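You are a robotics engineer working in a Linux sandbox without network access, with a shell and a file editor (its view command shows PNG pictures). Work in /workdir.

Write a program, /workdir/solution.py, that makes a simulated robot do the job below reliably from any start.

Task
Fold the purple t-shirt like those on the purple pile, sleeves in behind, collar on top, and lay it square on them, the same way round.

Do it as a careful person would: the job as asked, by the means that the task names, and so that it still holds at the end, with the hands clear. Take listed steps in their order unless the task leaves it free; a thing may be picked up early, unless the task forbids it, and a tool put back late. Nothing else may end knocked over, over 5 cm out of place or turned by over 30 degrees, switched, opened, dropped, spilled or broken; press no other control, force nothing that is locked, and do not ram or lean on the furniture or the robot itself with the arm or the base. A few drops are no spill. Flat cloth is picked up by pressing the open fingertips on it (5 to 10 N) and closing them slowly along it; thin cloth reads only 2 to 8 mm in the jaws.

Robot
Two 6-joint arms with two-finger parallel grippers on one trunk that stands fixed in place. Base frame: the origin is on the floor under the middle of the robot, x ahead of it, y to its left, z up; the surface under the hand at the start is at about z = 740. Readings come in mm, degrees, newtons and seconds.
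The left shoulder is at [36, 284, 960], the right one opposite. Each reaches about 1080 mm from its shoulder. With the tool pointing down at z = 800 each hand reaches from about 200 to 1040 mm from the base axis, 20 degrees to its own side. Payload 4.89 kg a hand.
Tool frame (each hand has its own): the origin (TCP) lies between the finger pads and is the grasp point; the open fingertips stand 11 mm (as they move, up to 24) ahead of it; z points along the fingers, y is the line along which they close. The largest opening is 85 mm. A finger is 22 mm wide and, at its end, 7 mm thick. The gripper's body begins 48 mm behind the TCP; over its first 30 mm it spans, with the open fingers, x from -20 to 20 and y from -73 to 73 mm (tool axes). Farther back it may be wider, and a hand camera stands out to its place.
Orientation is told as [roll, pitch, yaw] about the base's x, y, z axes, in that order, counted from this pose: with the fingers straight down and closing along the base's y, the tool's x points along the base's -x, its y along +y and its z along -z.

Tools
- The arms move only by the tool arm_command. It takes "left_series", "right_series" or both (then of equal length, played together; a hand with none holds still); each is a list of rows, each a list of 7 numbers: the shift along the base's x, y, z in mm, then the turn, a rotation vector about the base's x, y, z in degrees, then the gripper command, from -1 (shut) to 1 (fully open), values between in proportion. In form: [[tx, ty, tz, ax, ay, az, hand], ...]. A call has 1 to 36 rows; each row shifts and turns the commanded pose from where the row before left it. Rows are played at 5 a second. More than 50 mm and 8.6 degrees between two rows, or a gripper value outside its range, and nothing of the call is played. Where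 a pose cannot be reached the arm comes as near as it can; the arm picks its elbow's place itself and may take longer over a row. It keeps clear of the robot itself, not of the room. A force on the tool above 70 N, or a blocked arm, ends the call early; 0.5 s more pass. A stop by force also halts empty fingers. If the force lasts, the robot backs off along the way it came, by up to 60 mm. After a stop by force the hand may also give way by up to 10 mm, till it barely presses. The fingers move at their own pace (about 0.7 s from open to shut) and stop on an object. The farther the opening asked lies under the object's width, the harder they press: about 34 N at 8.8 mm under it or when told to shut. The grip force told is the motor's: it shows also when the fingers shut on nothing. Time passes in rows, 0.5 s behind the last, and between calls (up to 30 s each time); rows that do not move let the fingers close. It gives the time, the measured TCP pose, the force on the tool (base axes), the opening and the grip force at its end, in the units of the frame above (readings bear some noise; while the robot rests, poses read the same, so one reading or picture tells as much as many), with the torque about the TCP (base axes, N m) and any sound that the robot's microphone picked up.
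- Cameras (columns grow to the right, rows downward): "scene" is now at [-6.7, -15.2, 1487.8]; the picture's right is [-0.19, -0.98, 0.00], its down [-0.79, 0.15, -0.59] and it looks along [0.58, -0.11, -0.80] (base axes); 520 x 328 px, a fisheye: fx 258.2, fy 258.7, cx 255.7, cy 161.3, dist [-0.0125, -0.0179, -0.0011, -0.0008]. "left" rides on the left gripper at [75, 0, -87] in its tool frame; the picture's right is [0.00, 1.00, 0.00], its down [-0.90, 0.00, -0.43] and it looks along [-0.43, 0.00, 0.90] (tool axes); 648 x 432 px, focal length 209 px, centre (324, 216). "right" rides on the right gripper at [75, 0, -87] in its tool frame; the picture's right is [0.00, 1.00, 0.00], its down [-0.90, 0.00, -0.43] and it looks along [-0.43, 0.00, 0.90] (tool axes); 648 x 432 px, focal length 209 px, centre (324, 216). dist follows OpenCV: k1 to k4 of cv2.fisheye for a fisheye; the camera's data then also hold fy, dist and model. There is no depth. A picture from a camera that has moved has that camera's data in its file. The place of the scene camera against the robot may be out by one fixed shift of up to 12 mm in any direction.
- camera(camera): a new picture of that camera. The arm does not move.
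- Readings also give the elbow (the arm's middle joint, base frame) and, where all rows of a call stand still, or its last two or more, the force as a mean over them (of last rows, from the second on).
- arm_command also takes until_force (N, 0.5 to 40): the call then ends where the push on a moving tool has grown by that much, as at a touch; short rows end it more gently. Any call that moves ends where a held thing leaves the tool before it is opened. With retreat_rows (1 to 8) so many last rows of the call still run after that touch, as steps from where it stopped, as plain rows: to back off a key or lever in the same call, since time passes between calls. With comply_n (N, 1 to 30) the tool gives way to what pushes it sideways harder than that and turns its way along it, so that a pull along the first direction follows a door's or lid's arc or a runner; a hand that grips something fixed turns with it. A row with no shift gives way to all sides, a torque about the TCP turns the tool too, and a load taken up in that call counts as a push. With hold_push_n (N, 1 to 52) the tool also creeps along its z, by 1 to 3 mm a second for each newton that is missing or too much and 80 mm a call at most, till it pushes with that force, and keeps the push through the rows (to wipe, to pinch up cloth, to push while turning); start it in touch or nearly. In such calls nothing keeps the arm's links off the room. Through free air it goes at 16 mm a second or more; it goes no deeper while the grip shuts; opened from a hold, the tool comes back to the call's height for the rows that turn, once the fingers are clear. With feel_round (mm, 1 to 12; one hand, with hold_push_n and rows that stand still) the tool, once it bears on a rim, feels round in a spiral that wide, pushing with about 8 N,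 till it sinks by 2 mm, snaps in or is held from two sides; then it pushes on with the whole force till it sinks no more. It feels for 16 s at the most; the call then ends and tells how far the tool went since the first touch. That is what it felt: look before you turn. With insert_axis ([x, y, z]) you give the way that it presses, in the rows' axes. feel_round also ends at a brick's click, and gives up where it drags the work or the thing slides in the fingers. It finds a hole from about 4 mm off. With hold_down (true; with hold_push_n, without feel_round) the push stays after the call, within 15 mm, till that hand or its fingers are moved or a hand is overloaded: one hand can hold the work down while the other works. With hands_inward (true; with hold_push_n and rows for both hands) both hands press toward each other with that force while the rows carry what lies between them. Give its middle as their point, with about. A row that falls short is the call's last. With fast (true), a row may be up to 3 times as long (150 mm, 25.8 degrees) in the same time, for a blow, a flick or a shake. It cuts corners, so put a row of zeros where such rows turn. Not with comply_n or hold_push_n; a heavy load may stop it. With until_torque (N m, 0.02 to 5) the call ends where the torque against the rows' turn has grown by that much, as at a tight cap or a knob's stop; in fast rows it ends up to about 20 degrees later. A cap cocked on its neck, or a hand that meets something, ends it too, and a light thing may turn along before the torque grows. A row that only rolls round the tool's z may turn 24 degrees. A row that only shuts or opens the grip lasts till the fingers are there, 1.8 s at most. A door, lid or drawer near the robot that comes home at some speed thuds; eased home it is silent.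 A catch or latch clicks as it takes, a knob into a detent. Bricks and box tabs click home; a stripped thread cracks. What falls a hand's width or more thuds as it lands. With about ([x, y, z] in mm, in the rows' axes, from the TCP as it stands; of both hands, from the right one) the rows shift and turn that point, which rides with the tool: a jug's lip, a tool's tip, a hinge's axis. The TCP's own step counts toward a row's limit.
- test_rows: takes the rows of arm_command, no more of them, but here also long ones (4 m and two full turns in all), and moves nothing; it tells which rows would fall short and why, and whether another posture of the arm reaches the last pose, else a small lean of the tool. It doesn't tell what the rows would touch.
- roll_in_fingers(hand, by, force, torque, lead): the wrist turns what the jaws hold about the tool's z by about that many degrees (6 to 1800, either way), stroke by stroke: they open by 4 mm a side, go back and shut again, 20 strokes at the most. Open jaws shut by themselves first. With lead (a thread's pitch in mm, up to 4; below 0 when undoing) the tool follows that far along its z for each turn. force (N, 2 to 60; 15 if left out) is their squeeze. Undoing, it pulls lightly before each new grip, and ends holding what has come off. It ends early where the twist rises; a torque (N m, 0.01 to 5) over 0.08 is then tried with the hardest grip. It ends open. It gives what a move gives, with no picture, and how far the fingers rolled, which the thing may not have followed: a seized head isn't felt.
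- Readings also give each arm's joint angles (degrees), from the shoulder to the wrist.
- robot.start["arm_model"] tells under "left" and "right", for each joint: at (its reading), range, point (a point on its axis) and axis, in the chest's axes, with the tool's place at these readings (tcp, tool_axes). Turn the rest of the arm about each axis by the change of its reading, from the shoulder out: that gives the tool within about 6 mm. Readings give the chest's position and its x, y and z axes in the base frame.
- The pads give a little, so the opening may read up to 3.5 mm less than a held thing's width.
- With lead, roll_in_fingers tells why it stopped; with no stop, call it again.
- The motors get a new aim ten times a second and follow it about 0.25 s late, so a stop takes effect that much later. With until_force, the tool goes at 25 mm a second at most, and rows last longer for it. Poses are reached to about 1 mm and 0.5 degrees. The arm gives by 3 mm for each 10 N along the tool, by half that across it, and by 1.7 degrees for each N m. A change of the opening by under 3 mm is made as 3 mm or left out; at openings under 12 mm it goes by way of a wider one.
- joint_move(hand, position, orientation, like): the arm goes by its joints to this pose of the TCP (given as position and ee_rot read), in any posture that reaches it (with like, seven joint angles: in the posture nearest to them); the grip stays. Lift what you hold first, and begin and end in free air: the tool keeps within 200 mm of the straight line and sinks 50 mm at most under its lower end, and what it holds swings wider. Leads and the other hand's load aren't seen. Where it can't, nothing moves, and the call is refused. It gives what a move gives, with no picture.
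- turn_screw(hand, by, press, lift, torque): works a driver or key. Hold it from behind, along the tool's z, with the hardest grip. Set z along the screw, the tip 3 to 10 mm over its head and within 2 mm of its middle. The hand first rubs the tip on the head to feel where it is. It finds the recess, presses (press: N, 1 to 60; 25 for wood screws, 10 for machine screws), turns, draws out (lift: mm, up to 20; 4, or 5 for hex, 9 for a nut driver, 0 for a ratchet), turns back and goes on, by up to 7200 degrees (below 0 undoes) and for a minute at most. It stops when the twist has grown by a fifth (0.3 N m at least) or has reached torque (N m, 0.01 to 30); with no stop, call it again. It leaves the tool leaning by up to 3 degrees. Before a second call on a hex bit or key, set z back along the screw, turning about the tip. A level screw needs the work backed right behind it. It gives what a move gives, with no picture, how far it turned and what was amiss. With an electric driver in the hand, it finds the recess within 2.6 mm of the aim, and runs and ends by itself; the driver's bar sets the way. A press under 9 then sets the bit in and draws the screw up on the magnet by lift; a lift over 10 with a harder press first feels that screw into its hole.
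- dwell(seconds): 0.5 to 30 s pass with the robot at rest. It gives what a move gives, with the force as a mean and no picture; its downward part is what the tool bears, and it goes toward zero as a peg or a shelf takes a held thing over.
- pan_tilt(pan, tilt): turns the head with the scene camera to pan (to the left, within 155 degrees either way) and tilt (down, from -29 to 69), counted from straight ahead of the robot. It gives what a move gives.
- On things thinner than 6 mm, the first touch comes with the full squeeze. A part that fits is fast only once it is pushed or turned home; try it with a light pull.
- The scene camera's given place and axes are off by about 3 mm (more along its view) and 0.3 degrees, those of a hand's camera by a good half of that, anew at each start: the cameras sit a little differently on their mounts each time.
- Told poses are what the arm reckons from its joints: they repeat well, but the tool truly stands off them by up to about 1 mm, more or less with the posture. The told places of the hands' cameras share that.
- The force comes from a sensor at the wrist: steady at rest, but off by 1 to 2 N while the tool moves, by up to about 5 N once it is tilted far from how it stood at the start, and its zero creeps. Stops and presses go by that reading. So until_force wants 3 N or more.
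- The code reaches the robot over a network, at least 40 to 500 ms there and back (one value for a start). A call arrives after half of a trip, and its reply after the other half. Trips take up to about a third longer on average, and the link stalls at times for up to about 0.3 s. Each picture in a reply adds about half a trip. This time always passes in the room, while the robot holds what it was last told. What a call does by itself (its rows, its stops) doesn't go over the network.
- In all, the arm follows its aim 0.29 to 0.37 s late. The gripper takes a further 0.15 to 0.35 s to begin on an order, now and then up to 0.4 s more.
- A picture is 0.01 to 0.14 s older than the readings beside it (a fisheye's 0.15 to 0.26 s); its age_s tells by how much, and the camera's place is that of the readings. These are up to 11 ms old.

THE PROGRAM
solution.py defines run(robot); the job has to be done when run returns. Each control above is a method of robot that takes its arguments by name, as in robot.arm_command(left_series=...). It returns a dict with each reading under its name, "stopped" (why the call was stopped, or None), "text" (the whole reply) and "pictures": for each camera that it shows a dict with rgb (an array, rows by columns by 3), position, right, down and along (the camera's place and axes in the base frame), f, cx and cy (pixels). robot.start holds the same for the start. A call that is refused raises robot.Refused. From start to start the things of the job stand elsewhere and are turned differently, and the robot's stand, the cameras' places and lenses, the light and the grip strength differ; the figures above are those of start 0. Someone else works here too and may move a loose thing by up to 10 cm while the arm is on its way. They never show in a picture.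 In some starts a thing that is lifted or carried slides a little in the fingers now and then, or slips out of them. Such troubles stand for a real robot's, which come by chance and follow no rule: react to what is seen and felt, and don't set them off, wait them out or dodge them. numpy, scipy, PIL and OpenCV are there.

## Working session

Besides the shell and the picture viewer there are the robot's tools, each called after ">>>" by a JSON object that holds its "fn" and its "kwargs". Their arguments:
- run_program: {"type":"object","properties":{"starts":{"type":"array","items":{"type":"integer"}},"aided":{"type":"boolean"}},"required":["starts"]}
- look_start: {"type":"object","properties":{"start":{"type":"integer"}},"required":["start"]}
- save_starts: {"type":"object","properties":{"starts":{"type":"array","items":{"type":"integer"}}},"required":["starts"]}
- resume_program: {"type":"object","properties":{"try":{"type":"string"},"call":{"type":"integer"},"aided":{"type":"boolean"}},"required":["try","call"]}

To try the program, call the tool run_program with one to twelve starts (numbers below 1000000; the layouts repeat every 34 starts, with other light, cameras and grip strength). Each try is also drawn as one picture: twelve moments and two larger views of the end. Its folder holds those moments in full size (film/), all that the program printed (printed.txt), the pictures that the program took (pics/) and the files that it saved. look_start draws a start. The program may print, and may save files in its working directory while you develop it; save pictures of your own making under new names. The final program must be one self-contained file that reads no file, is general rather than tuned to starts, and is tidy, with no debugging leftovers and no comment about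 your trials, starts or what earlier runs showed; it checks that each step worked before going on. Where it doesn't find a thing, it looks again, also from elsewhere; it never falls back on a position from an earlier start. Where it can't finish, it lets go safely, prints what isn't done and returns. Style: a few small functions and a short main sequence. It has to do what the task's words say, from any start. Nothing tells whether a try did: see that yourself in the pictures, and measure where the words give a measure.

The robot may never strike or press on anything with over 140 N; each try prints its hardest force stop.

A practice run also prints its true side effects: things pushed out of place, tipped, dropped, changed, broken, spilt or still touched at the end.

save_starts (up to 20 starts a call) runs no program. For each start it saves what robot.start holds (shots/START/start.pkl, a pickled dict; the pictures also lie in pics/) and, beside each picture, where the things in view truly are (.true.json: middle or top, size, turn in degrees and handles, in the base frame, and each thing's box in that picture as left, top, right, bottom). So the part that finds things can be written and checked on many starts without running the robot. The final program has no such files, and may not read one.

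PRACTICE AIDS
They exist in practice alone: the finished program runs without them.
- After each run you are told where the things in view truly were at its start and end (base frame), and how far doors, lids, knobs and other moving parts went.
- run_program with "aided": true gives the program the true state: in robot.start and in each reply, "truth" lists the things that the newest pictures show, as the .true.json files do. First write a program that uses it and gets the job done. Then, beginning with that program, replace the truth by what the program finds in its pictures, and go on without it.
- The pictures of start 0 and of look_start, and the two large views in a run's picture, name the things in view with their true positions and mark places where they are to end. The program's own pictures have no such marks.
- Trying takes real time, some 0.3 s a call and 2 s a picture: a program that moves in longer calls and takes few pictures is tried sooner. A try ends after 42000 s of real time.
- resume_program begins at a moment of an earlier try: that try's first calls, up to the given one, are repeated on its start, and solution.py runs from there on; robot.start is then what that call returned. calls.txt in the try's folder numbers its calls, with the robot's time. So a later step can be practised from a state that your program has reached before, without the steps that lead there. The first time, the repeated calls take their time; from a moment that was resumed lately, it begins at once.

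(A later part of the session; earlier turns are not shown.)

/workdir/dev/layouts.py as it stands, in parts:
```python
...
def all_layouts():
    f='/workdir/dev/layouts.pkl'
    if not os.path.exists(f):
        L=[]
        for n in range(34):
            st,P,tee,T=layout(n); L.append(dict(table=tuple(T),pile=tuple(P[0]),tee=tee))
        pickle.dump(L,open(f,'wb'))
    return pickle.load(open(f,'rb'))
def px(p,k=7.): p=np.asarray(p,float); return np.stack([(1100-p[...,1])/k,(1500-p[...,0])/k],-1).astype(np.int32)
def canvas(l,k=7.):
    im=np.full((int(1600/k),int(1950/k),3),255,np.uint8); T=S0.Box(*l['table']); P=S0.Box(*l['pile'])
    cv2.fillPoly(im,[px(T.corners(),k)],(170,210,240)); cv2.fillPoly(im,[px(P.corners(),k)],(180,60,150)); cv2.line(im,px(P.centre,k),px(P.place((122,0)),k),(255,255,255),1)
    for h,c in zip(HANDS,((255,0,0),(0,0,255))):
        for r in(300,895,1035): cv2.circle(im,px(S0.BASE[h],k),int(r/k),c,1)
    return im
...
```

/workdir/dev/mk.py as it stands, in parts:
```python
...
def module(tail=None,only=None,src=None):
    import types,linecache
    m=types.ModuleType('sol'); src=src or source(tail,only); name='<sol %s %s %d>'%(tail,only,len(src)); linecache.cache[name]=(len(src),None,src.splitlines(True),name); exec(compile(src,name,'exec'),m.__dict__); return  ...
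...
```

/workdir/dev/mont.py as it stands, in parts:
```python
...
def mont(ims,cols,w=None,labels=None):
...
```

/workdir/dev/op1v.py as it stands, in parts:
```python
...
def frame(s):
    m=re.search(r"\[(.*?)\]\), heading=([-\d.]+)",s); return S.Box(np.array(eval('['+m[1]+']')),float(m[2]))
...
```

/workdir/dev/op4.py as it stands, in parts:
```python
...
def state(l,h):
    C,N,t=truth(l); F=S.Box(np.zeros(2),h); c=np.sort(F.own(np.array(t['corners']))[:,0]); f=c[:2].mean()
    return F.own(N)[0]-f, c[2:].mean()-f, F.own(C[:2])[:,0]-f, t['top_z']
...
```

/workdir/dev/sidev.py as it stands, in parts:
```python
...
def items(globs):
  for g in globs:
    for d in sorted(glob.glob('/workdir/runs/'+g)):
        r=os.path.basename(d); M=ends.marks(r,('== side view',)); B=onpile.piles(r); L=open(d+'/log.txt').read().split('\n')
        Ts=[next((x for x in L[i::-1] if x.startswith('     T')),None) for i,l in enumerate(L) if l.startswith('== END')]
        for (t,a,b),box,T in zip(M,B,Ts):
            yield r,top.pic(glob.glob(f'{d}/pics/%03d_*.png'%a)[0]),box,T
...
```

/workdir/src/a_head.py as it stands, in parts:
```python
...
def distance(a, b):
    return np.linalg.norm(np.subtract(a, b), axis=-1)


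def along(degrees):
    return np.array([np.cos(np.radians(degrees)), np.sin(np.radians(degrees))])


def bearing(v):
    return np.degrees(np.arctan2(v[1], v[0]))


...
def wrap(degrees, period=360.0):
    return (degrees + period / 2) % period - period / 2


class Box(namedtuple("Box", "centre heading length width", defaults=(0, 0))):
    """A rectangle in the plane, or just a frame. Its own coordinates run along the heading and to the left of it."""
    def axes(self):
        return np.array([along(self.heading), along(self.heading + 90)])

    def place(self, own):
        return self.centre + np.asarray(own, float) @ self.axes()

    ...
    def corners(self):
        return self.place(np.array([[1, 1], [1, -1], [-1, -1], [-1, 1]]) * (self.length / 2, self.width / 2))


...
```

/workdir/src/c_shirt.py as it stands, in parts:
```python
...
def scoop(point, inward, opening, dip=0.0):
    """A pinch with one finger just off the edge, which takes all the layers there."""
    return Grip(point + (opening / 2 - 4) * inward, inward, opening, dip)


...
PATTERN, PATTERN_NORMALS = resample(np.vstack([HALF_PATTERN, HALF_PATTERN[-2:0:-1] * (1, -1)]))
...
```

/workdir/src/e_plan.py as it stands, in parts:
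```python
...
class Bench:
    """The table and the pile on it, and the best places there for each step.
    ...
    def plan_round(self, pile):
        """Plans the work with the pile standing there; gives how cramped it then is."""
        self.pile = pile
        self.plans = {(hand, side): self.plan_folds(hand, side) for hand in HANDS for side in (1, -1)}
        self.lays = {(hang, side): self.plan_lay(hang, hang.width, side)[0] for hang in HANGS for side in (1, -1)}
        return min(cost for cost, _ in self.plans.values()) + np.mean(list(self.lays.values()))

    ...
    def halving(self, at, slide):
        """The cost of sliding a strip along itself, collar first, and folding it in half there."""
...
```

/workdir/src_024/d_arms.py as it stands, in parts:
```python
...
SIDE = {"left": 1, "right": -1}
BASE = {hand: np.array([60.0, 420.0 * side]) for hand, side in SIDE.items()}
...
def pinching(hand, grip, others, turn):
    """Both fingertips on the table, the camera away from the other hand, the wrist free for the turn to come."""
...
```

```bash
cd /workdir; for s in 300 338 288; do echo "=== $s"; n=$(grep -n '== packet' runs/024_start$s/log.txt | head -1 | cut -d: -f1); sed -n "$((n-2)),$((n+50))p" runs/024_start$s/log.txt | grep -v '^#.*camera' | sed -e "s/'top_z'/top/; s/'corners'/C/" | cut -c1-330 | awk '/== END/{print; exit} {print}'; done
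```

```text
=== 300
== faults: moon [-42.  12.] turn -7 out 9 creases 0.011
== packet Box(centre=array([830.9, -39.2]), heading=318.68907037489606, length=230.60893565147114, width=217.08037666169875) []
== faults: moon [-42.  12.] turn -7 out 9 creases 0.011
#79 arm_co  t=214.5 real=3379 l(440 449 1182|0 -0 -0|F 0 -0 -0|o 85.3) r(806 -153 1191|-6 -1 90|F -0 -1 -0|o 84.7) 
#80 arm_co  t=216.8 real=3381 l(440 449 1182|-0 -0 -0|F -0 -0 0|o 85.3) r(768 -406 1012|0 -0 90|F 0 -1 0|o 84.7) 
== pushed Box(centre=array([ 768., -436.]), heading=-52.532460492693595, length=213.96897077430577, width=196.26508839890667)
#82 arm_co  t=222.3 real=3385 l(440 449 1182|-0 -0 -0|F -0 -0 -0|o 85.3) r(863 -572 835|-0 0 -55|F 0 -1 1|o 84.7) 
#83 arm_co  t=226.4 real=3388 l(440 449 1182|-0 -0 -0|F 0 0 -0|o 85.3) r(862 -571 754|0 0 -55|F -0 -0 1|o 84.7) 
#84 arm_co  t=230.7 real=3394 l(440 449 1182|0 -0 -0|F 0 -0 -0|o 85.3) r(655 -348 754|0 -0 -55|F 1 -2 0|o 85.3) 
#85 arm_co  t=232.3 real=3396 l(440 449 1182|0 -0 -0|F -0 0 -0|o 85.3) r(669 -368 894|0 -0 -55|F -0 -0 -0|o 84.7) 
#86 arm_co  t=236.9 real=3399 l(441 449 1182|-0 -0 -0|F -0 0 -1|o 85.3) r(583 -214 1011|0 0 90|F 0 -1 -0|o 84.7) 
== pushed Box(centre=array([ 586.8, -232.5]), heading=-53.010850764029655, length=213.5432403577919, width=196.489123215775)
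#88 arm_co  t=243.6 real=3409 l(441 449 1182|0 -0 -0|F -0 0 -0|o 85.3) r(587 -202 1013|0 -0 90|F -0 -0 0|o 84.7) 
== pile Box(centre=array([ 586.9, -232. ]), heading=-52.925374835709015, length=213.4666777575374, width=196.80039071282042)
== corners {'left': array([97.3, 96. ]), 'right': array([ 97.3, -96. ])}
#90 arm_co  t=249.7 real=3425 l(935 -18 783|-2 -19 -46|F -0 -0 1|o 63.9) r(830 -152 780|6 0 24|F 0 -1 2|o 63.9) 
#91 arm_co  t=254.6 real=3604 l(934 -20 772|-2 -20 -46|F -4 -4 10|o 8.5) r(832 -150 770|6 -1 24|F 2 6 10|o 8.8) 
     T 931 -74 747 | 852 -149 745 | 862 -34 745 | 857 -102 747 N 936 -110 747 {'centre': [838.0, -39.0, 752.0], C: [[816.0, 108.0, 765.0], [687.0, -61.0, 755.0], [808.0, -163.0, 743.0], [975.0, -51.0, 782.0]], top: 786.0, 'lies_open': 0.26}
== op4 reads [8.5, 8.8]
#92 arm_co  t=257.9 real=3701 l(817 80 1021|-0 -0 -46|F -2 -3 -1|o 8.5) r(711 -42 1022|-0 0 24|F 2 2 -0|o 8.5) 
     T 816 41 973 | 732 -44 999 | 759 59 961 | 748 4 981 N 811 -2 996 {'centre': [749.0, 47.0, 953.0], C: [[792.0, 163.0, 902.0], [649.0, 5.0, 869.0], [695.0, -55.0, 984.0], [858.0, 50.0, 1014.0]], top: 1037.0, 'lies_open': 0.14}
#93 arm_co  t=260.5 real=3772 l(577 -84 1041|0 0 -58|F -2 -1 -1|o 8.2) r(449 -181 1039|0 0 12|F 2 1 0|o 8.5) 
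     T 569 -121 990 | 470 -187 1016 | 517 -93 978 | 495 -144 998 N 554 -163 1014 {'centre': [504.0, -102.0, 971.0], C: [[399.0, -123.0, 885.0], [431.0, -191.0, 1001.0], [610.0, -123.0, 1034.0], [569.0, 4.0, 922.0]], top: 1057.0, 'lies_open': 0.15}
#94 arm_co  t=264.5 real=3909 l(681 -224 820|1 2 -58|F -1 -2 1|o 8.2) r(556 -322 820|7 3 12|F 2 1 2|o 8.5) 
     T 669 -264 786 | 575 -325 795 | 615 -217 793 | 596 -277 792 N 662 -304 796 {'centre': [591.0, -217.0, 796.0], C: [[441.0, -198.0, 792.0], [529.0, -328.0, 792.0], [716.0, -262.0, 812.0], [628.0, -77.0, 796.0]], top: 840.0, 'lies_open': 0.25}
#95 arm_co  t=266.2 real=3961 l(681 -224 820|1 2 -58|F -0 -0 -0|o 40.1) r(555 -323 820|7 4 12|F 0 -1 1|o 40.5) 
     T 668 -264 786 | 576 -344 790 | 615 -217 794 | 594 -275 792 N 663 -307 789 {'centre': [591.0, -216.0, 796.0], C: [[441.0, -197.0, 791.0], [584.0, -351.0, 794.0], [726.0, -250.0, 805.0], [627.0, -76.0, 793.0]], top: 840.0, 'lies_open': 0.26}
#96 arm_co  t=267.7 real=3990 l(680 -223 935|2 -4 -58|F -0 -0 -0|o 40.1) r(557 -324 935|0 -0 12|F -0 -1 -0|o 40.5) 
     T 669 -265 786 | 577 -349 789 | 615 -217 794 | 594 -276 792 N 663 -308 789 {'centre': [592.0, -216.0, 796.0], C: [[441.0, -197.0, 791.0], [572.0, -351.0, 821.0], [735.0, -244.0, 794.0], [627.0, -76.0, 792.0]], top: 837.0, 'lies_open': 0.27}
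== peek
#98 arm_co  t=271.6 real=3999 l(695 -246 848|1 -5 -53|F -0 0 0|o 29.9) r(571 -341 847|-0 0 -78|F 0 -0 0|o 30.3) 
     T 669 -265 786 | 577 -349 789 | 615 -217 794 | 594 -276 792 N 663 -308 789 {'centre': [592.0, -216.0, 796.0], C: [[441.0, -197.0, 791.0], [573.0, -351.0, 821.0], [735.0, -244.0, 794.0], [627.0, -76.0, 792.0]], top: 837.0, 'lies_open': 0.27}
#99 arm_co  t=273.2 real=4039 l(695 -246 818|1 -4 -53|F -0 -0 1|o 29.9) r(572 -342 817|-0 0 -78|F 0 -1 1|o 30.3) 
     T 668 -267 787 | 578 -354 784 | 615 -217 793 | 594 -276 792 N 662 -311 790 {'centre': [592.0, -217.0, 794.0], C: [[441.0, -198.0, 791.0], [565.0, -354.0, 805.0], [738.0, -245.0, 785.0], [627.0, -76.0, 792.0]], top: 828.0, 'lies_open': 0.28}
#100 arm_co  t=274.5 real=4068 l(693 -245 912|2 -8 -53|F -0 -0 -0|o 29.9) r(571 -341 912|0 0 -78|F -1 -0 -1|o 30.3) 
     T 668 -267 788 | 579 -353 785 | 615 -217 793 | 594 -276 792 N 662 -311 790 {'centre': [592.0, -217.0, 795.0], C: [[441.0, -197.0, 791.0], [567.0, -355.0, 811.0], [739.0, -245.0, 784.0], [627.0, -76.0, 792.0]], top: 831.0, 'lies_open': 0.28}
#101 arm_co  t=276.5 real=4070 l(596 -115 848|0 0 -28|F 0 0 -0|o 29.9) r(472 -208 849|-0 -0 -78|F -0 -0 0|o 30.3) 
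#102 arm_co  t=278.1 real=4094 l(596 -115 817|0 0 -28|F 0 -0 2|o 29.9) r(472 -209 817|0 0 -78|F 1 -0 1|o 30.3) 
     T 668 -267 788 | 579 -353 785 | 615 -217 793 | 594 -276 792 N 662 -311 790 {'centre': [592.0, -217.0, 794.0], C: [[440.0, -195.0, 783.0], [567.0, -355.0, 811.0], [739.0, -245.0, 784.0], [625.0, -76.0, 781.0]], top: 830.0, 'lies_open': 0.28}
#103 arm_co  t=279.6 real=4119 l(596 -115 913|0 0 -28|F -0 -0 -0|o 29.9) r(471 -209 912|0 0 -78|F -1 -0 -1|o 30.3) 
     T 668 -267 788 | 579 -353 785 | 615 -217 793 | 594 -276 792 N 662 -311 790 {'centre': [592.0, -217.0, 794.0], C: [[440.0, -196.0, 787.0], [567.0, -355.0, 811.0], [739.0, -245.0, 784.0], [625.0, -76.0, 786.0]], top: 830.0, 'lies_open': 0.28}
#104 arm_co  t=284.9 real=4123 l(587 -102 1192|0 0 -90|F -0 -0 -0|o 85.3) r(587 -362 1192|-0 -0 90|F 0 0 -1|o 85.3) 
== faults: moon [-46.  23.] turn -11 out 20 creases 0.106
== END ['a part sticks out']
=== 338
== faults: moon [-41.  17.] turn -1 out 9 creases 0.033
== packet Box(centre=array([ 775.5, -161.5]), heading=311.23743250358837, length=222.23764444575545, width=215.8379665446058) []
== faults: moon [-41.  17.] turn -1 out 9 creases 0.033
#59 arm_co  t=187.1 real=3282 l(750 -8 1191|10 -4 -90|F 1 0 0|o 85.3) r(451 -458 1011|-0 0 90|F 0 0 -0|o 85.3) 
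== pile Box(centre=array([ 451., -488.]), heading=-40.84179869887724, length=216.49711602016464, width=198.54120003021228)
== corners {'left': array([93.1, 96. ]), 'right': array([ 93.1, -96. ])}
#61 arm_co  t=191.6 real=3293 l(879 -150 782|-1 -23 -48|F 1 0 0|o 64.5) r(758 -270 782|6 0 16|F 0 -1 0|o 64.5) 
     T 842 -201 746 | 764 -278 741 | 804 -163 751 | 773 -224 758 N 860 -229 742 {'centre': [776.0, -158.0, 753.0], C: [[626.0, -143.0, 756.0], [771.0, -299.0, 753.0], [928.0, -180.0, 750.0], [790.0, -11.0, 749.0]], top: 774.0, 'lies_open': 0.28}
#62 arm_co  t=196.1 real=3446 l(876 -153 774|-2 -23 -48|F -4 -5 10|o 8.4) r(760 -268 770|7 -0 16|F 2 7 11|o 8.9) 
     T 851 -198 745 | 763 -266 749 | 811 -168 748 | 786 -234 749 N 869 -237 742 {'centre': [781.0, -168.0, 752.0], C: [[633.0, -177.0, 752.0], [741.0, -283.0, 747.0], [925.0, -184.0, 763.0], [784.0, -20.0, 756.0]], top: 782.0, 'lies_open': 0.25}
== op4 reads [8.4, 8.9]
#63 arm_co  t=199.6 real=3572 l(780 -44 1007|0 0 -48|F -3 -4 -0|o 8.1) r(658 -151 1010|-0 -0 16|F 3 3 -1|o 8.4) 
     T 749 -80 963 | 661 -151 989 | 710 -56 967 | 688 -119 979 N 752 -120 957 {'centre': [710.0, -72.0, 943.0], C: [[612.0, -102.0, 857.0], [658.0, -178.0, 955.0], [823.0, -68.0, 975.0], [766.0, 44.0, 903.0]], top: 1017.0, 'lies_open': 0.14}
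#64 arm_co  t=203.6 real=3695 l(413 -349 1031|0 0 -40|F -2 -4 -0|o 8.1) r(308 -470 1031|-0 0 24|F 2 4 0|o 8.4) 
     T 388 -388 984 | 311 -470 1010 | 346 -370 989 | 333 -435 1000 N 397 -427 979 {'centre': [348.0, -385.0, 965.0], C: [[389.0, -263.0, 926.0], [255.0, -428.0, 878.0], [312.0, -498.0, 976.0], [459.0, -367.0, 998.0]], top: 1040.0, 'lies_open': 0.14}
#65 arm_co  t=207.9 real=3857 l(534 -451 821|-7 -22 -39|F -0 -3 4|o 8.1) r(436 -582 820|7 4 24|F 2 2 0|o 8.4) 
     T 515 -502 784 | 437 -580 799 | 470 -477 803 | 456 -542 792 N 533 -540 783 {'centre': [450.0, -477.0, 796.0], C: [[305.0, -487.0, 801.0], [408.0, -602.0, 794.0], [586.0, -476.0, 807.0], [455.0, -333.0, 816.0]], top: 825.0, 'lies_open': 0.25}
#66 arm_co  t=210.3 real=3941 l(535 -451 820|-7 -22 -39|F 1 -0 1|o 40.0) r(437 -581 818|7 4 24|F 0 -0 -1|o 40.5) 
     T 515 -503 785 | 441 -588 796 | 469 -477 805 | 453 -541 797 N 532 -545 783 {'centre': [448.0, -477.0, 796.0], C: [[455.0, -330.0, 810.0], [302.0, -485.0, 796.0], [418.0, -601.0, 795.0], [593.0, -469.0, 794.0]], top: 826.0, 'lies_open': 0.26}
#67 arm_co  t=212.0 real=3982 l(527 -439 929|-5 -21 -39|F 1 1 0|o 40.0) r(438 -582 934|0 0 24|F -0 -0 0|o 40.5) 
     T 515 -503 785 | 445 -594 791 | 469 -477 805 | 454 -541 797 N 532 -545 783 {'centre': [449.0, -477.0, 797.0], C: [[455.0, -329.0, 809.0], [302.0, -485.0, 796.0], [432.0, -609.0, 798.0], [596.0, -466.0, 788.0]], top: 829.0, 'lies_open': 0.27}
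== peek
#69 arm_co  t=216.5 real=3990 l(555 -471 845|-8 -30 -39|F 0 1 1|o 30.0) r(459 -597 848|-0 -0 -66|F 0 -0 0|o 30.5) 
     T 515 -503 785 | 445 -594 791 | 469 -477 805 | 454 -541 797 N 532 -545 783 {'centre': [449.0, -477.0, 797.0], C: [[455.0, -329.0, 809.0], [302.0, -485.0, 796.0], [432.0, -609.0, 798.0], [596.0, -466.0, 787.0]], top: 829.0, 'lies_open': 0.27}
#70 arm_co  t=218.4 real=4018 l(554 -471 814|-7 -30 -39|F 2 1 2|o 30.0) r(459 -598 817|-0 -0 -66|F -0 -0 1|o 30.5) 
     T 515 -503 785 | 447 -591 784 | 469 -477 805 | 453 -541 797 N 531 -547 783 {'centre': [450.0, -477.0, 795.0], C: [[454.0, -329.0, 809.0], [302.0, -485.0, 796.0], [462.0, -614.0, 792.0], [597.0, -466.0, 782.0]], top: 822.0, 'lies_open': 0.27}
#71 arm_co  t=219.9 real=4051 l(554 -470 908|-8 -33 -38|F 1 1 0|o 30.0) r(460 -597 912|0 0 -66|F 1 0 -0|o 30.5) 
     T 515 -503 785 | 447 -593 785 | 469 -477 805 | 453 -541 797 N 532 -547 783 {'centre': [450.0, -477.0, 796.0], C: [[454.0, -329.0, 809.0], [302.0, -485.0, 796.0], [463.0, -616.0, 791.0], [599.0, -466.0, 782.0]], top: 823.0, 'lies_open': 0.27}
#72 arm_co  t=222.7 real=4053 l(436 -372 849|0 0 -16|F 0 -1 1|o 30.0) r(334 -490 849|0 0 -66|F 0 -0 0|o 30.5) 
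#73 arm_co  t=224.9 real=4086 l(435 -371 817|-0 0 -16|F 0 -0 2|o 30.0) r(334 -490 817|-0 0 -66|F 0 -0 0|o 30.5) 
     T 515 -503 785 | 447 -593 785 | 469 -476 805 | 453 -540 797 N 532 -547 783 {'centre': [450.0, -477.0, 795.0], C: [[454.0, -328.0, 791.0], [300.0, -483.0, 785.0], [462.0, -616.0, 792.0], [599.0, -466.0, 781.0]], top: 823.0, 'lies_open': 0.27}
#74 arm_co  t=226.3 real=4118 l(436 -371 912|-0 -0 -16|F -0 0 -1|o 30.0) r(333 -489 912|0 -0 -66|F 0 0 -1|o 30.5) 
     T 515 -503 785 | 447 -593 785 | 469 -477 805 | 453 -541 797 N 532 -547 783 {'centre': [450.0, -477.0, 795.0], C: [[453.0, -326.0, 797.0], [301.0, -484.0, 790.0], [463.0, -616.0, 792.0], [599.0, -466.0, 781.0]], top: 823.0, 'lies_open': 0.27}
#75 arm_co  t=231.5 real=4122 l(446 -351 1191|12 -16 -92|F 1 0 -0|o 85.3) r(450 -618 1192|-0 0 90|F -0 -0 -0|o 85.3) 
== faults: moon [-45.  20.] turn -6 out 13 creases 0.101
== END []
=== 288
== faults: moon [-48.   8.] turn -3 out 9 creases 0.088
== packet Box(centre=array([531.4, 287.1]), heading=433.07896638572157, length=234.39948646572233, width=209.78941634926565) []
== faults: moon [-48.   8.] turn -3 out 9 creases 0.088
#126 arm_co  t=348.4 real=5285 l(517 382 1192|0 0 -90|F -1 0 -0|o 85.1) r(634 -38 1012|0 -0 90|F 0 0 0|o 85.1) 
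== pile Box(centre=array([635., -69.]), heading=-5.639071341752052, length=211.21521867082004, width=193.35742811955214)
== corners {'left': array([99.2, 96. ]), 'right': array([ 99.2, -96. ])}
#128 arm_co  t=353.3 real=5297 l(472 385 781|-6 0 8|F -0 -0 0|o 64.3) r(627 333 783|-2 -16 3|F 0 0 2|o 64.3) 
     T 524 385 755 | 624 350 752 | 509 314 747 | 586 305 752 N 558 399 742 {'centre': [528.0, 281.0, 751.0], C: [[393.0, 212.0, 757.0], [594.0, 147.0, 760.0], [646.0, 362.0, 764.0], [466.0, 421.0, 753.0]], top: 774.0, 'lies_open': 0.29}
#129 arm_co  t=356.6 real=5403 l(473 385 770|-7 -0 8|F -0 -1 12|o 9.0) r(628 333 771|-2 -16 3|F 1 -1 10|o 10.9) 
     T 526 391 754 | 627 335 753 | 509 327 745 | 586 321 751 N 567 388 742 {'centre': [530.0, 294.0, 752.0], C: [[398.0, 227.0, 750.0], [600.0, 167.0, 759.0], [660.0, 338.0, 750.0], [463.0, 389.0, 741.0]], top: 778.0, 'lies_open': 0.24}
== op4 reads [9.0, 10.9]
#130 arm_co  t=359.9 real=5521 l(428 224 1030|0 0 8|F -0 0 -2|o 8.3) r(582 178 1028|0 0 2|F -2 1 -1|o 10.9) 
     T 480 233 1010 | 575 180 1011 | 473 194 976 | 532 159 993 N 513 224 991 {'centre': [494.0, 180.0, 949.0], C: [[382.0, 157.0, 876.0], [576.0, 104.0, 878.0], [606.0, 182.0, 998.0], [414.0, 234.0, 999.0]], top: 1037.0, 'lies_open': 0.11}
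#131 arm_co  t=363.8 real=5652 l(517 23 1046|0 0 -71|F -1 -0 -2|o 8.0) r(502 -135 1045|-0 0 -76|F 1 0 -0|o 10.2) 
     T 535 -25 1026 | 504 -130 1028 | 502 -27 989 | 476 -89 1000 N 534 -59 1008 {'centre': [493.0, -49.0, 962.0], C: [[436.0, -145.0, 891.0], [512.0, -158.0, 1015.0], [533.0, 34.0, 1008.0], [460.0, 55.0, 884.0]], top: 1053.0, 'lies_open': 0.1}
#132 arm_co  t=367.9 real=5788 l(699 5 819|-7 3 -71|F -2 -0 1|o 8.0) r(682 -153 819|-7 3 -76|F 0 0 1|o 10.2) 
     T 714 -44 792 | 681 -148 802 | 667 -51 793 | 626 -97 809 N 715 -81 785 {'centre': [623.0, -63.0, 796.0], C: [[512.0, -160.0, 796.0], [687.0, -178.0, 814.0], [711.0, 14.0, 784.0], [528.0, 52.0, 791.0]], top: 828.0, 'lies_open': 0.24}
#133 arm_co  t=370.4 real=5863 l(698 4 818|-7 3 -71|F -0 2 -1|o 40.0) r(682 -154 819|-8 3 -76|F -0 -0 0|o 40.3) 
     T 714 -46 794 | 691 -146 803 | 666 -51 794 | 625 -97 810 N 720 -79 784 {'centre': [622.0, -64.0, 796.0], C: [[510.0, -160.0, 792.0], [707.0, -170.0, 794.0], [711.0, 17.0, 808.0], [527.0, 52.0, 789.0]], top: 828.0, 'lies_open': 0.25}
#134 arm_co  t=372.8 real=5900 l(700 4 933|-0 0 -71|F -1 1 -1|o 40.0) r(685 -154 934|0 0 -76|F -0 -0 0|o 40.3) 
     T 716 -47 793 | 702 -144 797 | 667 -51 794 | 628 -100 809 N 718 -77 784 {'centre': [624.0, -64.0, 796.0], C: [[510.0, -160.0, 791.0], [720.0, -173.0, 794.0], [729.0, 18.0, 794.0], [527.0, 52.0, 790.0]], top: 824.0, 'lies_open': 0.26}
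== peek
#136 arm_co  t=376.9 real=5909 l(720 2 848|0 -0 19|F -1 0 -0|o 30.1) r(704 -155 848|0 0 -31|F -0 -0 1|o 30.4) 
#137 arm_co  t=379.4 real=5958 l(720 1 817|-0 0 19|F -1 1 0|o 30.1) r(704 -154 817|-0 -0 -31|F -0 1 1|o 30.4) 
     T 715 -46 792 | 701 -142 786 | 666 -52 794 | 628 -101 808 N 718 -75 784 {'centre': [624.0, -64.0, 794.0], C: [[510.0, -160.0, 791.0], [726.0, -170.0, 782.0], [744.0, 11.0, 782.0], [527.0, 52.0, 790.0]], top: 816.0, 'lies_open': 0.27}
#138 arm_co  t=380.9 real=5984 l(721 1 912|0 0 20|F -1 0 -1|o 30.1) r(705 -155 912|0 0 -30|F 0 -1 0|o 30.4) 
     T 716 -47 793 | 704 -142 789 | 667 -51 794 | 628 -101 808 N 720 -75 784 {'centre': [624.0, -64.0, 795.0], C: [[509.0, -160.0, 791.0], [731.0, -169.0, 792.0], [745.0, 11.0, 784.0], [527.0, 52.0, 790.0]], top: 817.0, 'lies_open': 0.27}
#139 arm_co  t=383.2 real=5986 l(555 16 848|0 -0 19|F -0 1 -1|o 30.1) r(540 -137 849|-0 0 -31|F 0 0 0|o 30.4) 
#140 arm_co  t=385.0 real=6009 l(556 17 817|-0 -0 19|F -1 0 -0|o 30.1) r(539 -138 817|0 -0 -31|F 0 0 2|o 30.4) 
     T 716 -47 793 | 704 -142 789 | 667 -51 794 | 628 -101 808 N 720 -75 784 {'centre': [624.0, -64.0, 794.0], C: [[509.0, -159.0, 781.0], [731.0, -169.0, 793.0], [745.0, 11.0, 784.0], [526.0, 52.0, 782.0]], top: 817.0, 'lies_open': 0.27}
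#141 arm_co  t=386.3 real=6036 l(555 17 913|0 0 20|F -1 1 -2|o 30.1) r(540 -139 912|0 0 -31|F 1 -0 0|o 30.4) 
     T 716 -47 793 | 704 -142 789 | 667 -52 794 | 628 -101 808 N 720 -75 784 {'centre': [624.0, -64.0, 794.0], C: [[509.0, -160.0, 788.0], [731.0, -169.0, 792.0], [745.0, 11.0, 784.0], [526.0, 52.0, 788.0]], top: 817.0, 'lies_open': 0.27}
#142 arm_co  t=390.5 real=6039 l(634 61 1190|0 0 -90|F -0 1 -2|o 85.1) r(635 -199 1192|-0 0 90|F -1 -0 -0|o 84.8) 
== faults: moon [-45.  10.] turn -1 out 10 creases 0.093
== END []
```

```bash
cd /workdir; cat dev/layouts.py | head -60; cat > /tmp/pk.py <<'EOF'
import sys,time;sys.path[:0]=['/workdir/dev','/workdir/mock','/workdir']
from layouts import all_layouts,canvas,px,mont
import numpy as np,cv2,mk
S=mk.module(); S.say=lambda *a:None
from multiprocessing import Pool
K=5.
def draw(im,frame,poly,col): cv2.polylines(im,[px(frame.place(poly),K)],True,col,1)
def one(n):
    l=all_layouts()[n]; b=S.Bench(S.Box(*l['table']),S.Box(l['pile'][0],l['pile'][1],215,200)); ims=[]; txt='%2d %s dock %3.0f'%(n,'P' if b.park else ' ',S.distance(b.dock.centre,b.home.centre))
    if b.park: b.plan_round(b.park)
    for hand in S.HANDS:
        im=canvas(l,K); cv2.polylines(im,[px(b.pile.corners(),K)],True,(0,0,0),2); cv2.polylines(im,[px(b.dock.corners(),K)],True,(0,0,255),1)
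        for side,col in ((1,(0,120,0)),(-1,(200,0,0))):
            c,f=b.plans[hand,side]; draw(im,f,S.PATTERN[S.PATTERN[:,1]*side>-102],col)
            slide=min(S.SLIDES,key=lambda s:b.halving(lambda *o:f.place(o),s)); pk=S.Box(f.place((slide+115,0)),f.heading+180,230,207)
            cv2.polylines(im,[px(pk.corners(),K)],True,col,2); err=[];rr=[]
            for h,s in S.SIDE.items():
                g=S.scoop(pk.place((97,96*s)),-S.along(s*25)@pk.axes(),64,6); p=S.pinching(h,g,[pk.place((70,-84*s))],0); err.append(abs(S.wrap(p.yaw-S.bearing(g.inward)-90,180))); rr.append(S.distance(g.spot,S.BASE[h]))
            txt+=' | %s%+d c%4.1f s%3d r%4.0f e%2.0f'%(hand[0],side,c,slide,max(rr),max(err))
        ims.append(im)
    return txt,ims
if __name__=='__main__':
    ns=[int(a) for a in sys.argv[1:]] or range(34)
    R=Pool(2).map(one,ns)
    for t,_ in R: print(t)
    R=[(n,r) for n,r in zip(ns,R) if n in (1,6,13,23,28,32) or len(ns)<8]
    cv2.imwrite('/tmp/m.png',mont(sum((i for _,(_,i) in R),[]),4,None,[n for n,_ in R for _ in range(2)]))
EOF
rm -f /tmp/m.png; time python3 /tmp/pk.py
```

```text
import sys,pickle,os;sys.path[:0]=['/workdir/dev','/workdir/mock']
from world import *
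def all_layouts():
    f='/workdir/dev/layouts.pkl'
    if not os.path.exists(f):
        L=[]
        for n in range(34):
            st,P,tee,T=layout(n); L.append(dict(table=tuple(T),pile=tuple(P[0]),tee=tee))
        pickle.dump(L,open(f,'wb'))
    return pickle.load(open(f,'rb'))
def px(p,k=7.): p=np.asarray(p,float); return np.stack([(1100-p[...,1])/k,(1500-p[...,0])/k],-1).astype(np.int32)
def canvas(l,k=7.):
    im=np.full((int(1600/k),int(1950/k),3),255,np.uint8); T=S0.Box(*l['table']); P=S0.Box(*l['pile'])
    cv2.fillPoly(im,[px(T.corners(),k)],(170,210,240)); cv2.fillPoly(im,[px(P.corners(),k)],(180,60,150)); cv2.line(im,px(P.centre,k),px(P.place((122,0)),k),(255,255,255),1)
    for h,c in zip(HANDS,((255,0,0),(0,0,255))):
        for r in(300,895,1035): cv2.circle(im,px(S0.BASE[h],k),int(r/k),c,1)
    return im
if __name__=='__main__':
    ims=[]
    for n,l in enumerate(all_layouts()):
        im=canvas(l); cv2.fillPoly(im,[px(np.array(l['tee']['corners'])[:,:2])],(220,150,200)); ims.append(im); P=S0.Box(*l['pile'])
        print(n,np.round(P.centre),round(P.heading),'L far/near',[round(np.linalg.norm(P.place(q)-S0.BASE['left'])) for q in((95,80),(-95,80))],'R',[round(np.linalg.norm(P.place(q)-S0.BASE['right'])) for q in((95,-80),(-95,-80))])
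    cv2.imwrite('/tmp/m.png',mont(ims,7,None,range(34)))
 0   dock   0 | l+1 c 0.2 s  0 r 819 e 0 | l-1 c 0.7 s  0 r 769 e 0 | r+1 c 0.9 s150 r 811 e 0 | r-1 c 1.1 s 75 r 888 e 0
 1 P dock   0 | l+1 c 2.9 s150 r 850 e 0 | l-1 c28.8 s 75 r 825 e 0 | r+1 c 4.0 s150 r 897 e28 | r-1 c 5.5 s150 r 962 e48
 2   dock   0 | l+1 c 1.1 s  0 r 852 e 0 | l-1 c 4.7 s  0 r 746 e 0 | r+1 c 2.2 s150 r 877 e 0 | r-1 c 2.9 s150 r 931 e42
 3   dock 275 | l+1 c 2.6 s225 r 844 e 0 | l-1 c 5.8 s150 r 864 e 0 | r+1 c 3.8 s150 r 911 e32 | r-1 c 2.5 s225 r 842 e 0
 4   dock   0 | l+1 c 0.5 s  0 r 804 e 0 | l-1 c 1.6 s  0 r 754 e 0 | r+1 c 1.4 s150 r 817 e 0 | r-1 c 2.2 s150 r 884 e 0
 5   dock   0 | l+1 c 0.9 s  0 r 830 e 0 | l-1 c 2.8 s  0 r 774 e 0 | r+1 c 1.5 s150 r 878 e 0 | r-1 c 2.4 s150 r 915 e32
 6 P dock   0 | l+1 c14.7 s 75 r 944 e47 | l-1 c81.8 s  0 r 955 e47 | r+1 c11.2 s  0 r 960 e42 | r-1 c10.3 s  0 r 971 e54
 7   dock   0 | l+1 c 6.6 s 75 r 851 e 0 | l-1 c31.7 s  0 r 851 e 0 | r+1 c 3.7 s150 r 940 e41 | r-1 c 3.1 s300 r 870 e 0
 8   dock   0 | l+1 c 0.7 s  0 r 828 e 0 | l-1 c 3.6 s  0 r 720 e 0 | r+1 c 1.8 s150 r 873 e 0 | r-1 c 2.7 s150 r 924 e40
 9   dock   0 | l+1 c 1.7 s  0 r 848 e 0 | l-1 c11.7 s  0 r 752 e 0 | r+1 c 2.4 s150 r 885 e 0 | r-1 c 5.6 s150 r 969 e55
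10   dock   0 | l+1 c 0.9 s  0 r 835 e 0 | l-1 c 2.6 s  0 r 776 e 0 | r+1 c 1.6 s150 r 882 e 0 | r-1 c 2.3 s150 r 916 e37
11   dock   0 | l+1 c 0.5 s  0 r 805 e 0 | l-1 c 1.7 s  0 r 764 e 0 | r+1 c 1.3 s150 r 852 e 0 | r-1 c 2.0 s150 r 886 e 0
12   dock   0 | l+1 c 7.4 s  0 r 863 e 0 | l-1 c26.4 s 75 r 708 e 0 | r+1 c 2.9 s150 r 947 e46 | r-1 c 4.3 s300 r 929 e39
13 P dock   0 | l+1 c 3.9 s 75 r 868 e 0 | l-1 c41.7 s  0 r 902 e29 | r+1 c 3.9 s150 r 935 e29 | r-1 c 6.9 s150 r 969 e56
14   dock 175 | l+1 c 2.3 s150 r 838 e 0 | l-1 c 8.4 s150 r 820 e 0 | r+1 c 3.3 s150 r 925 e37 | r-1 c 2.6 s150 r 932 e36
15   dock   0 | l+1 c 1.1 s  0 r 869 e 0 | l-1 c 4.2 s  0 r 849 e 0 | r+1 c 1.7 s150 r 875 e 0 | r-1 c 2.3 s150 r 918 e34
16   dock   0 | l+1 c15.6 s  0 r 861 e 0 | l-1 c41.9 s  0 r 717 e 0 | r+1 c 5.8 s300 r 925 e35 | r-1 c17.4 s300 r 975 e50
17   dock   0 | l+1 c 0.1 s  0 r 819 e 0 | l-1 c 0.7 s  0 r 807 e 0 | r+1 c 0.9 s 75 r 874 e 0 | r-1 c 0.8 s 75 r 819 e 0
18   dock   0 | l+1 c 1.2 s 75 r 811 e 0 | l-1 c 3.9 s150 r 711 e 0 | r+1 c 1.6 s150 r 846 e 0 | r-1 c 1.5 s150 r 888 e 0
19   dock   0 | l+1 c13.4 s  0 r 884 e 0 | l-1 c67.9 s  0 r 787 e 0 | r+1 c 9.5 s150 r 959 e48 | r-1 c23.9 s300 r 965 e48
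20   dock   0 | l+1 c 7.0 s  0 r 851 e 0 | l-1 c32.7 s150 r 644 e 0 | r+1 c 3.2 s150 r 935 e42 | r-1 c 4.5 s150 r 955 e46
21   dock   0 | l+1 c 1.4 s  0 r 864 e 0 | l-1 c 7.0 s  0 r 785 e 0 | r+1 c 1.8 s225 r 836 e 0 | r-1 c 2.2 s150 r 899 e26
22   dock   0 | l+1 c 0.1 s  0 r 828 e 0 | l-1 c 0.5 s  0 r 831 e 0 | r+1 c 1.0 s 75 r 869 e 0 | r-1 c 1.1 s150 r 821 e 0
23 P dock   0 | l+1 c 5.1 s 75 r 933 e42 | l-1 c47.0 s  0 r 945 e45 | r+1 c 7.9 s  0 r 965 e50 | r-1 c 7.1 s  0 r 962 e42
24   dock   0 | l+1 c 0.2 s  0 r 837 e 0 | l-1 c 0.7 s  0 r 837 e 0 | r+1 c 1.0 s150 r 807 e 0 | r-1 c 0.9 s150 r 810 e 0
25   dock   0 | l+1 c 0.3 s  0 r 756 e 0 | l-1 c 0.6 s  0 r 777 e 0 | r+1 c 1.2 s150 r 847 e 0 | r-1 c 1.2 s150 r 845 e 0
26   dock   0 | l+1 c 0.3 s  0 r 785 e 0 | l-1 c 0.8 s  0 r 753 e 0 | r+1 c 1.2 s150 r 833 e 0 | r-1 c 1.6 s150 r 866 e 0
27   dock   0 | l+1 c 2.5 s  0 r 853 e 0 | l-1 c 9.2 s  0 r 740 e 0 | r+1 c 2.6 s150 r 911 e35 | r-1 c 3.6 s150 r 948 e49
28 P dock   0 | l+1 c 6.9 s150 r 910 e32 | l-1 c61.1 s150 r 912 e32 | r+1 c11.3 s  0 r 923 e40 | r-1 c 9.3 s  0 r 956 e51
29   dock   0 | l+1 c 2.7 s  0 r 842 e 0 | l-1 c 6.1 s  0 r 723 e 0 | r+1 c 2.7 s150 r 911 e35 | r-1 c 3.2 s150 r 945 e47
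30   dock   0 | l+1 c 0.1 s  0 r 776 e 0 | l-1 c 0.6 s  0 r 760 e 0 | r+1 c 0.9 s 75 r 826 e 0 | r-1 c 1.0 s 75 r 878 e 0
31   dock   0 | l+1 c 1.4 s 75 r 811 e 0 | l-1 c 3.9 s150 r 747 e 0 | r+1 c 1.5 s150 r 843 e 0 | r-1 c 1.3 s150 r 845 e 0
32   dock   0 | l+1 c12.3 s300 r 966 e54 | l-1 c13.5 s300 r 951 e37 | r+1 c73.7 s  0 r 845 e 0 | r-1 c24.5 s  0 r 954 e28
33   dock   0 | l+1 c 0.8 s  0 r 846 e 0 | l-1 c 3.0 s  0 r 782 e 0 | r+1 c 1.5 s150 r 877 e 0 | r-1 c 2.2 s150 r 896 e25
real	3m37.316s
user	6m28.071s
sys	0m12.441s
```

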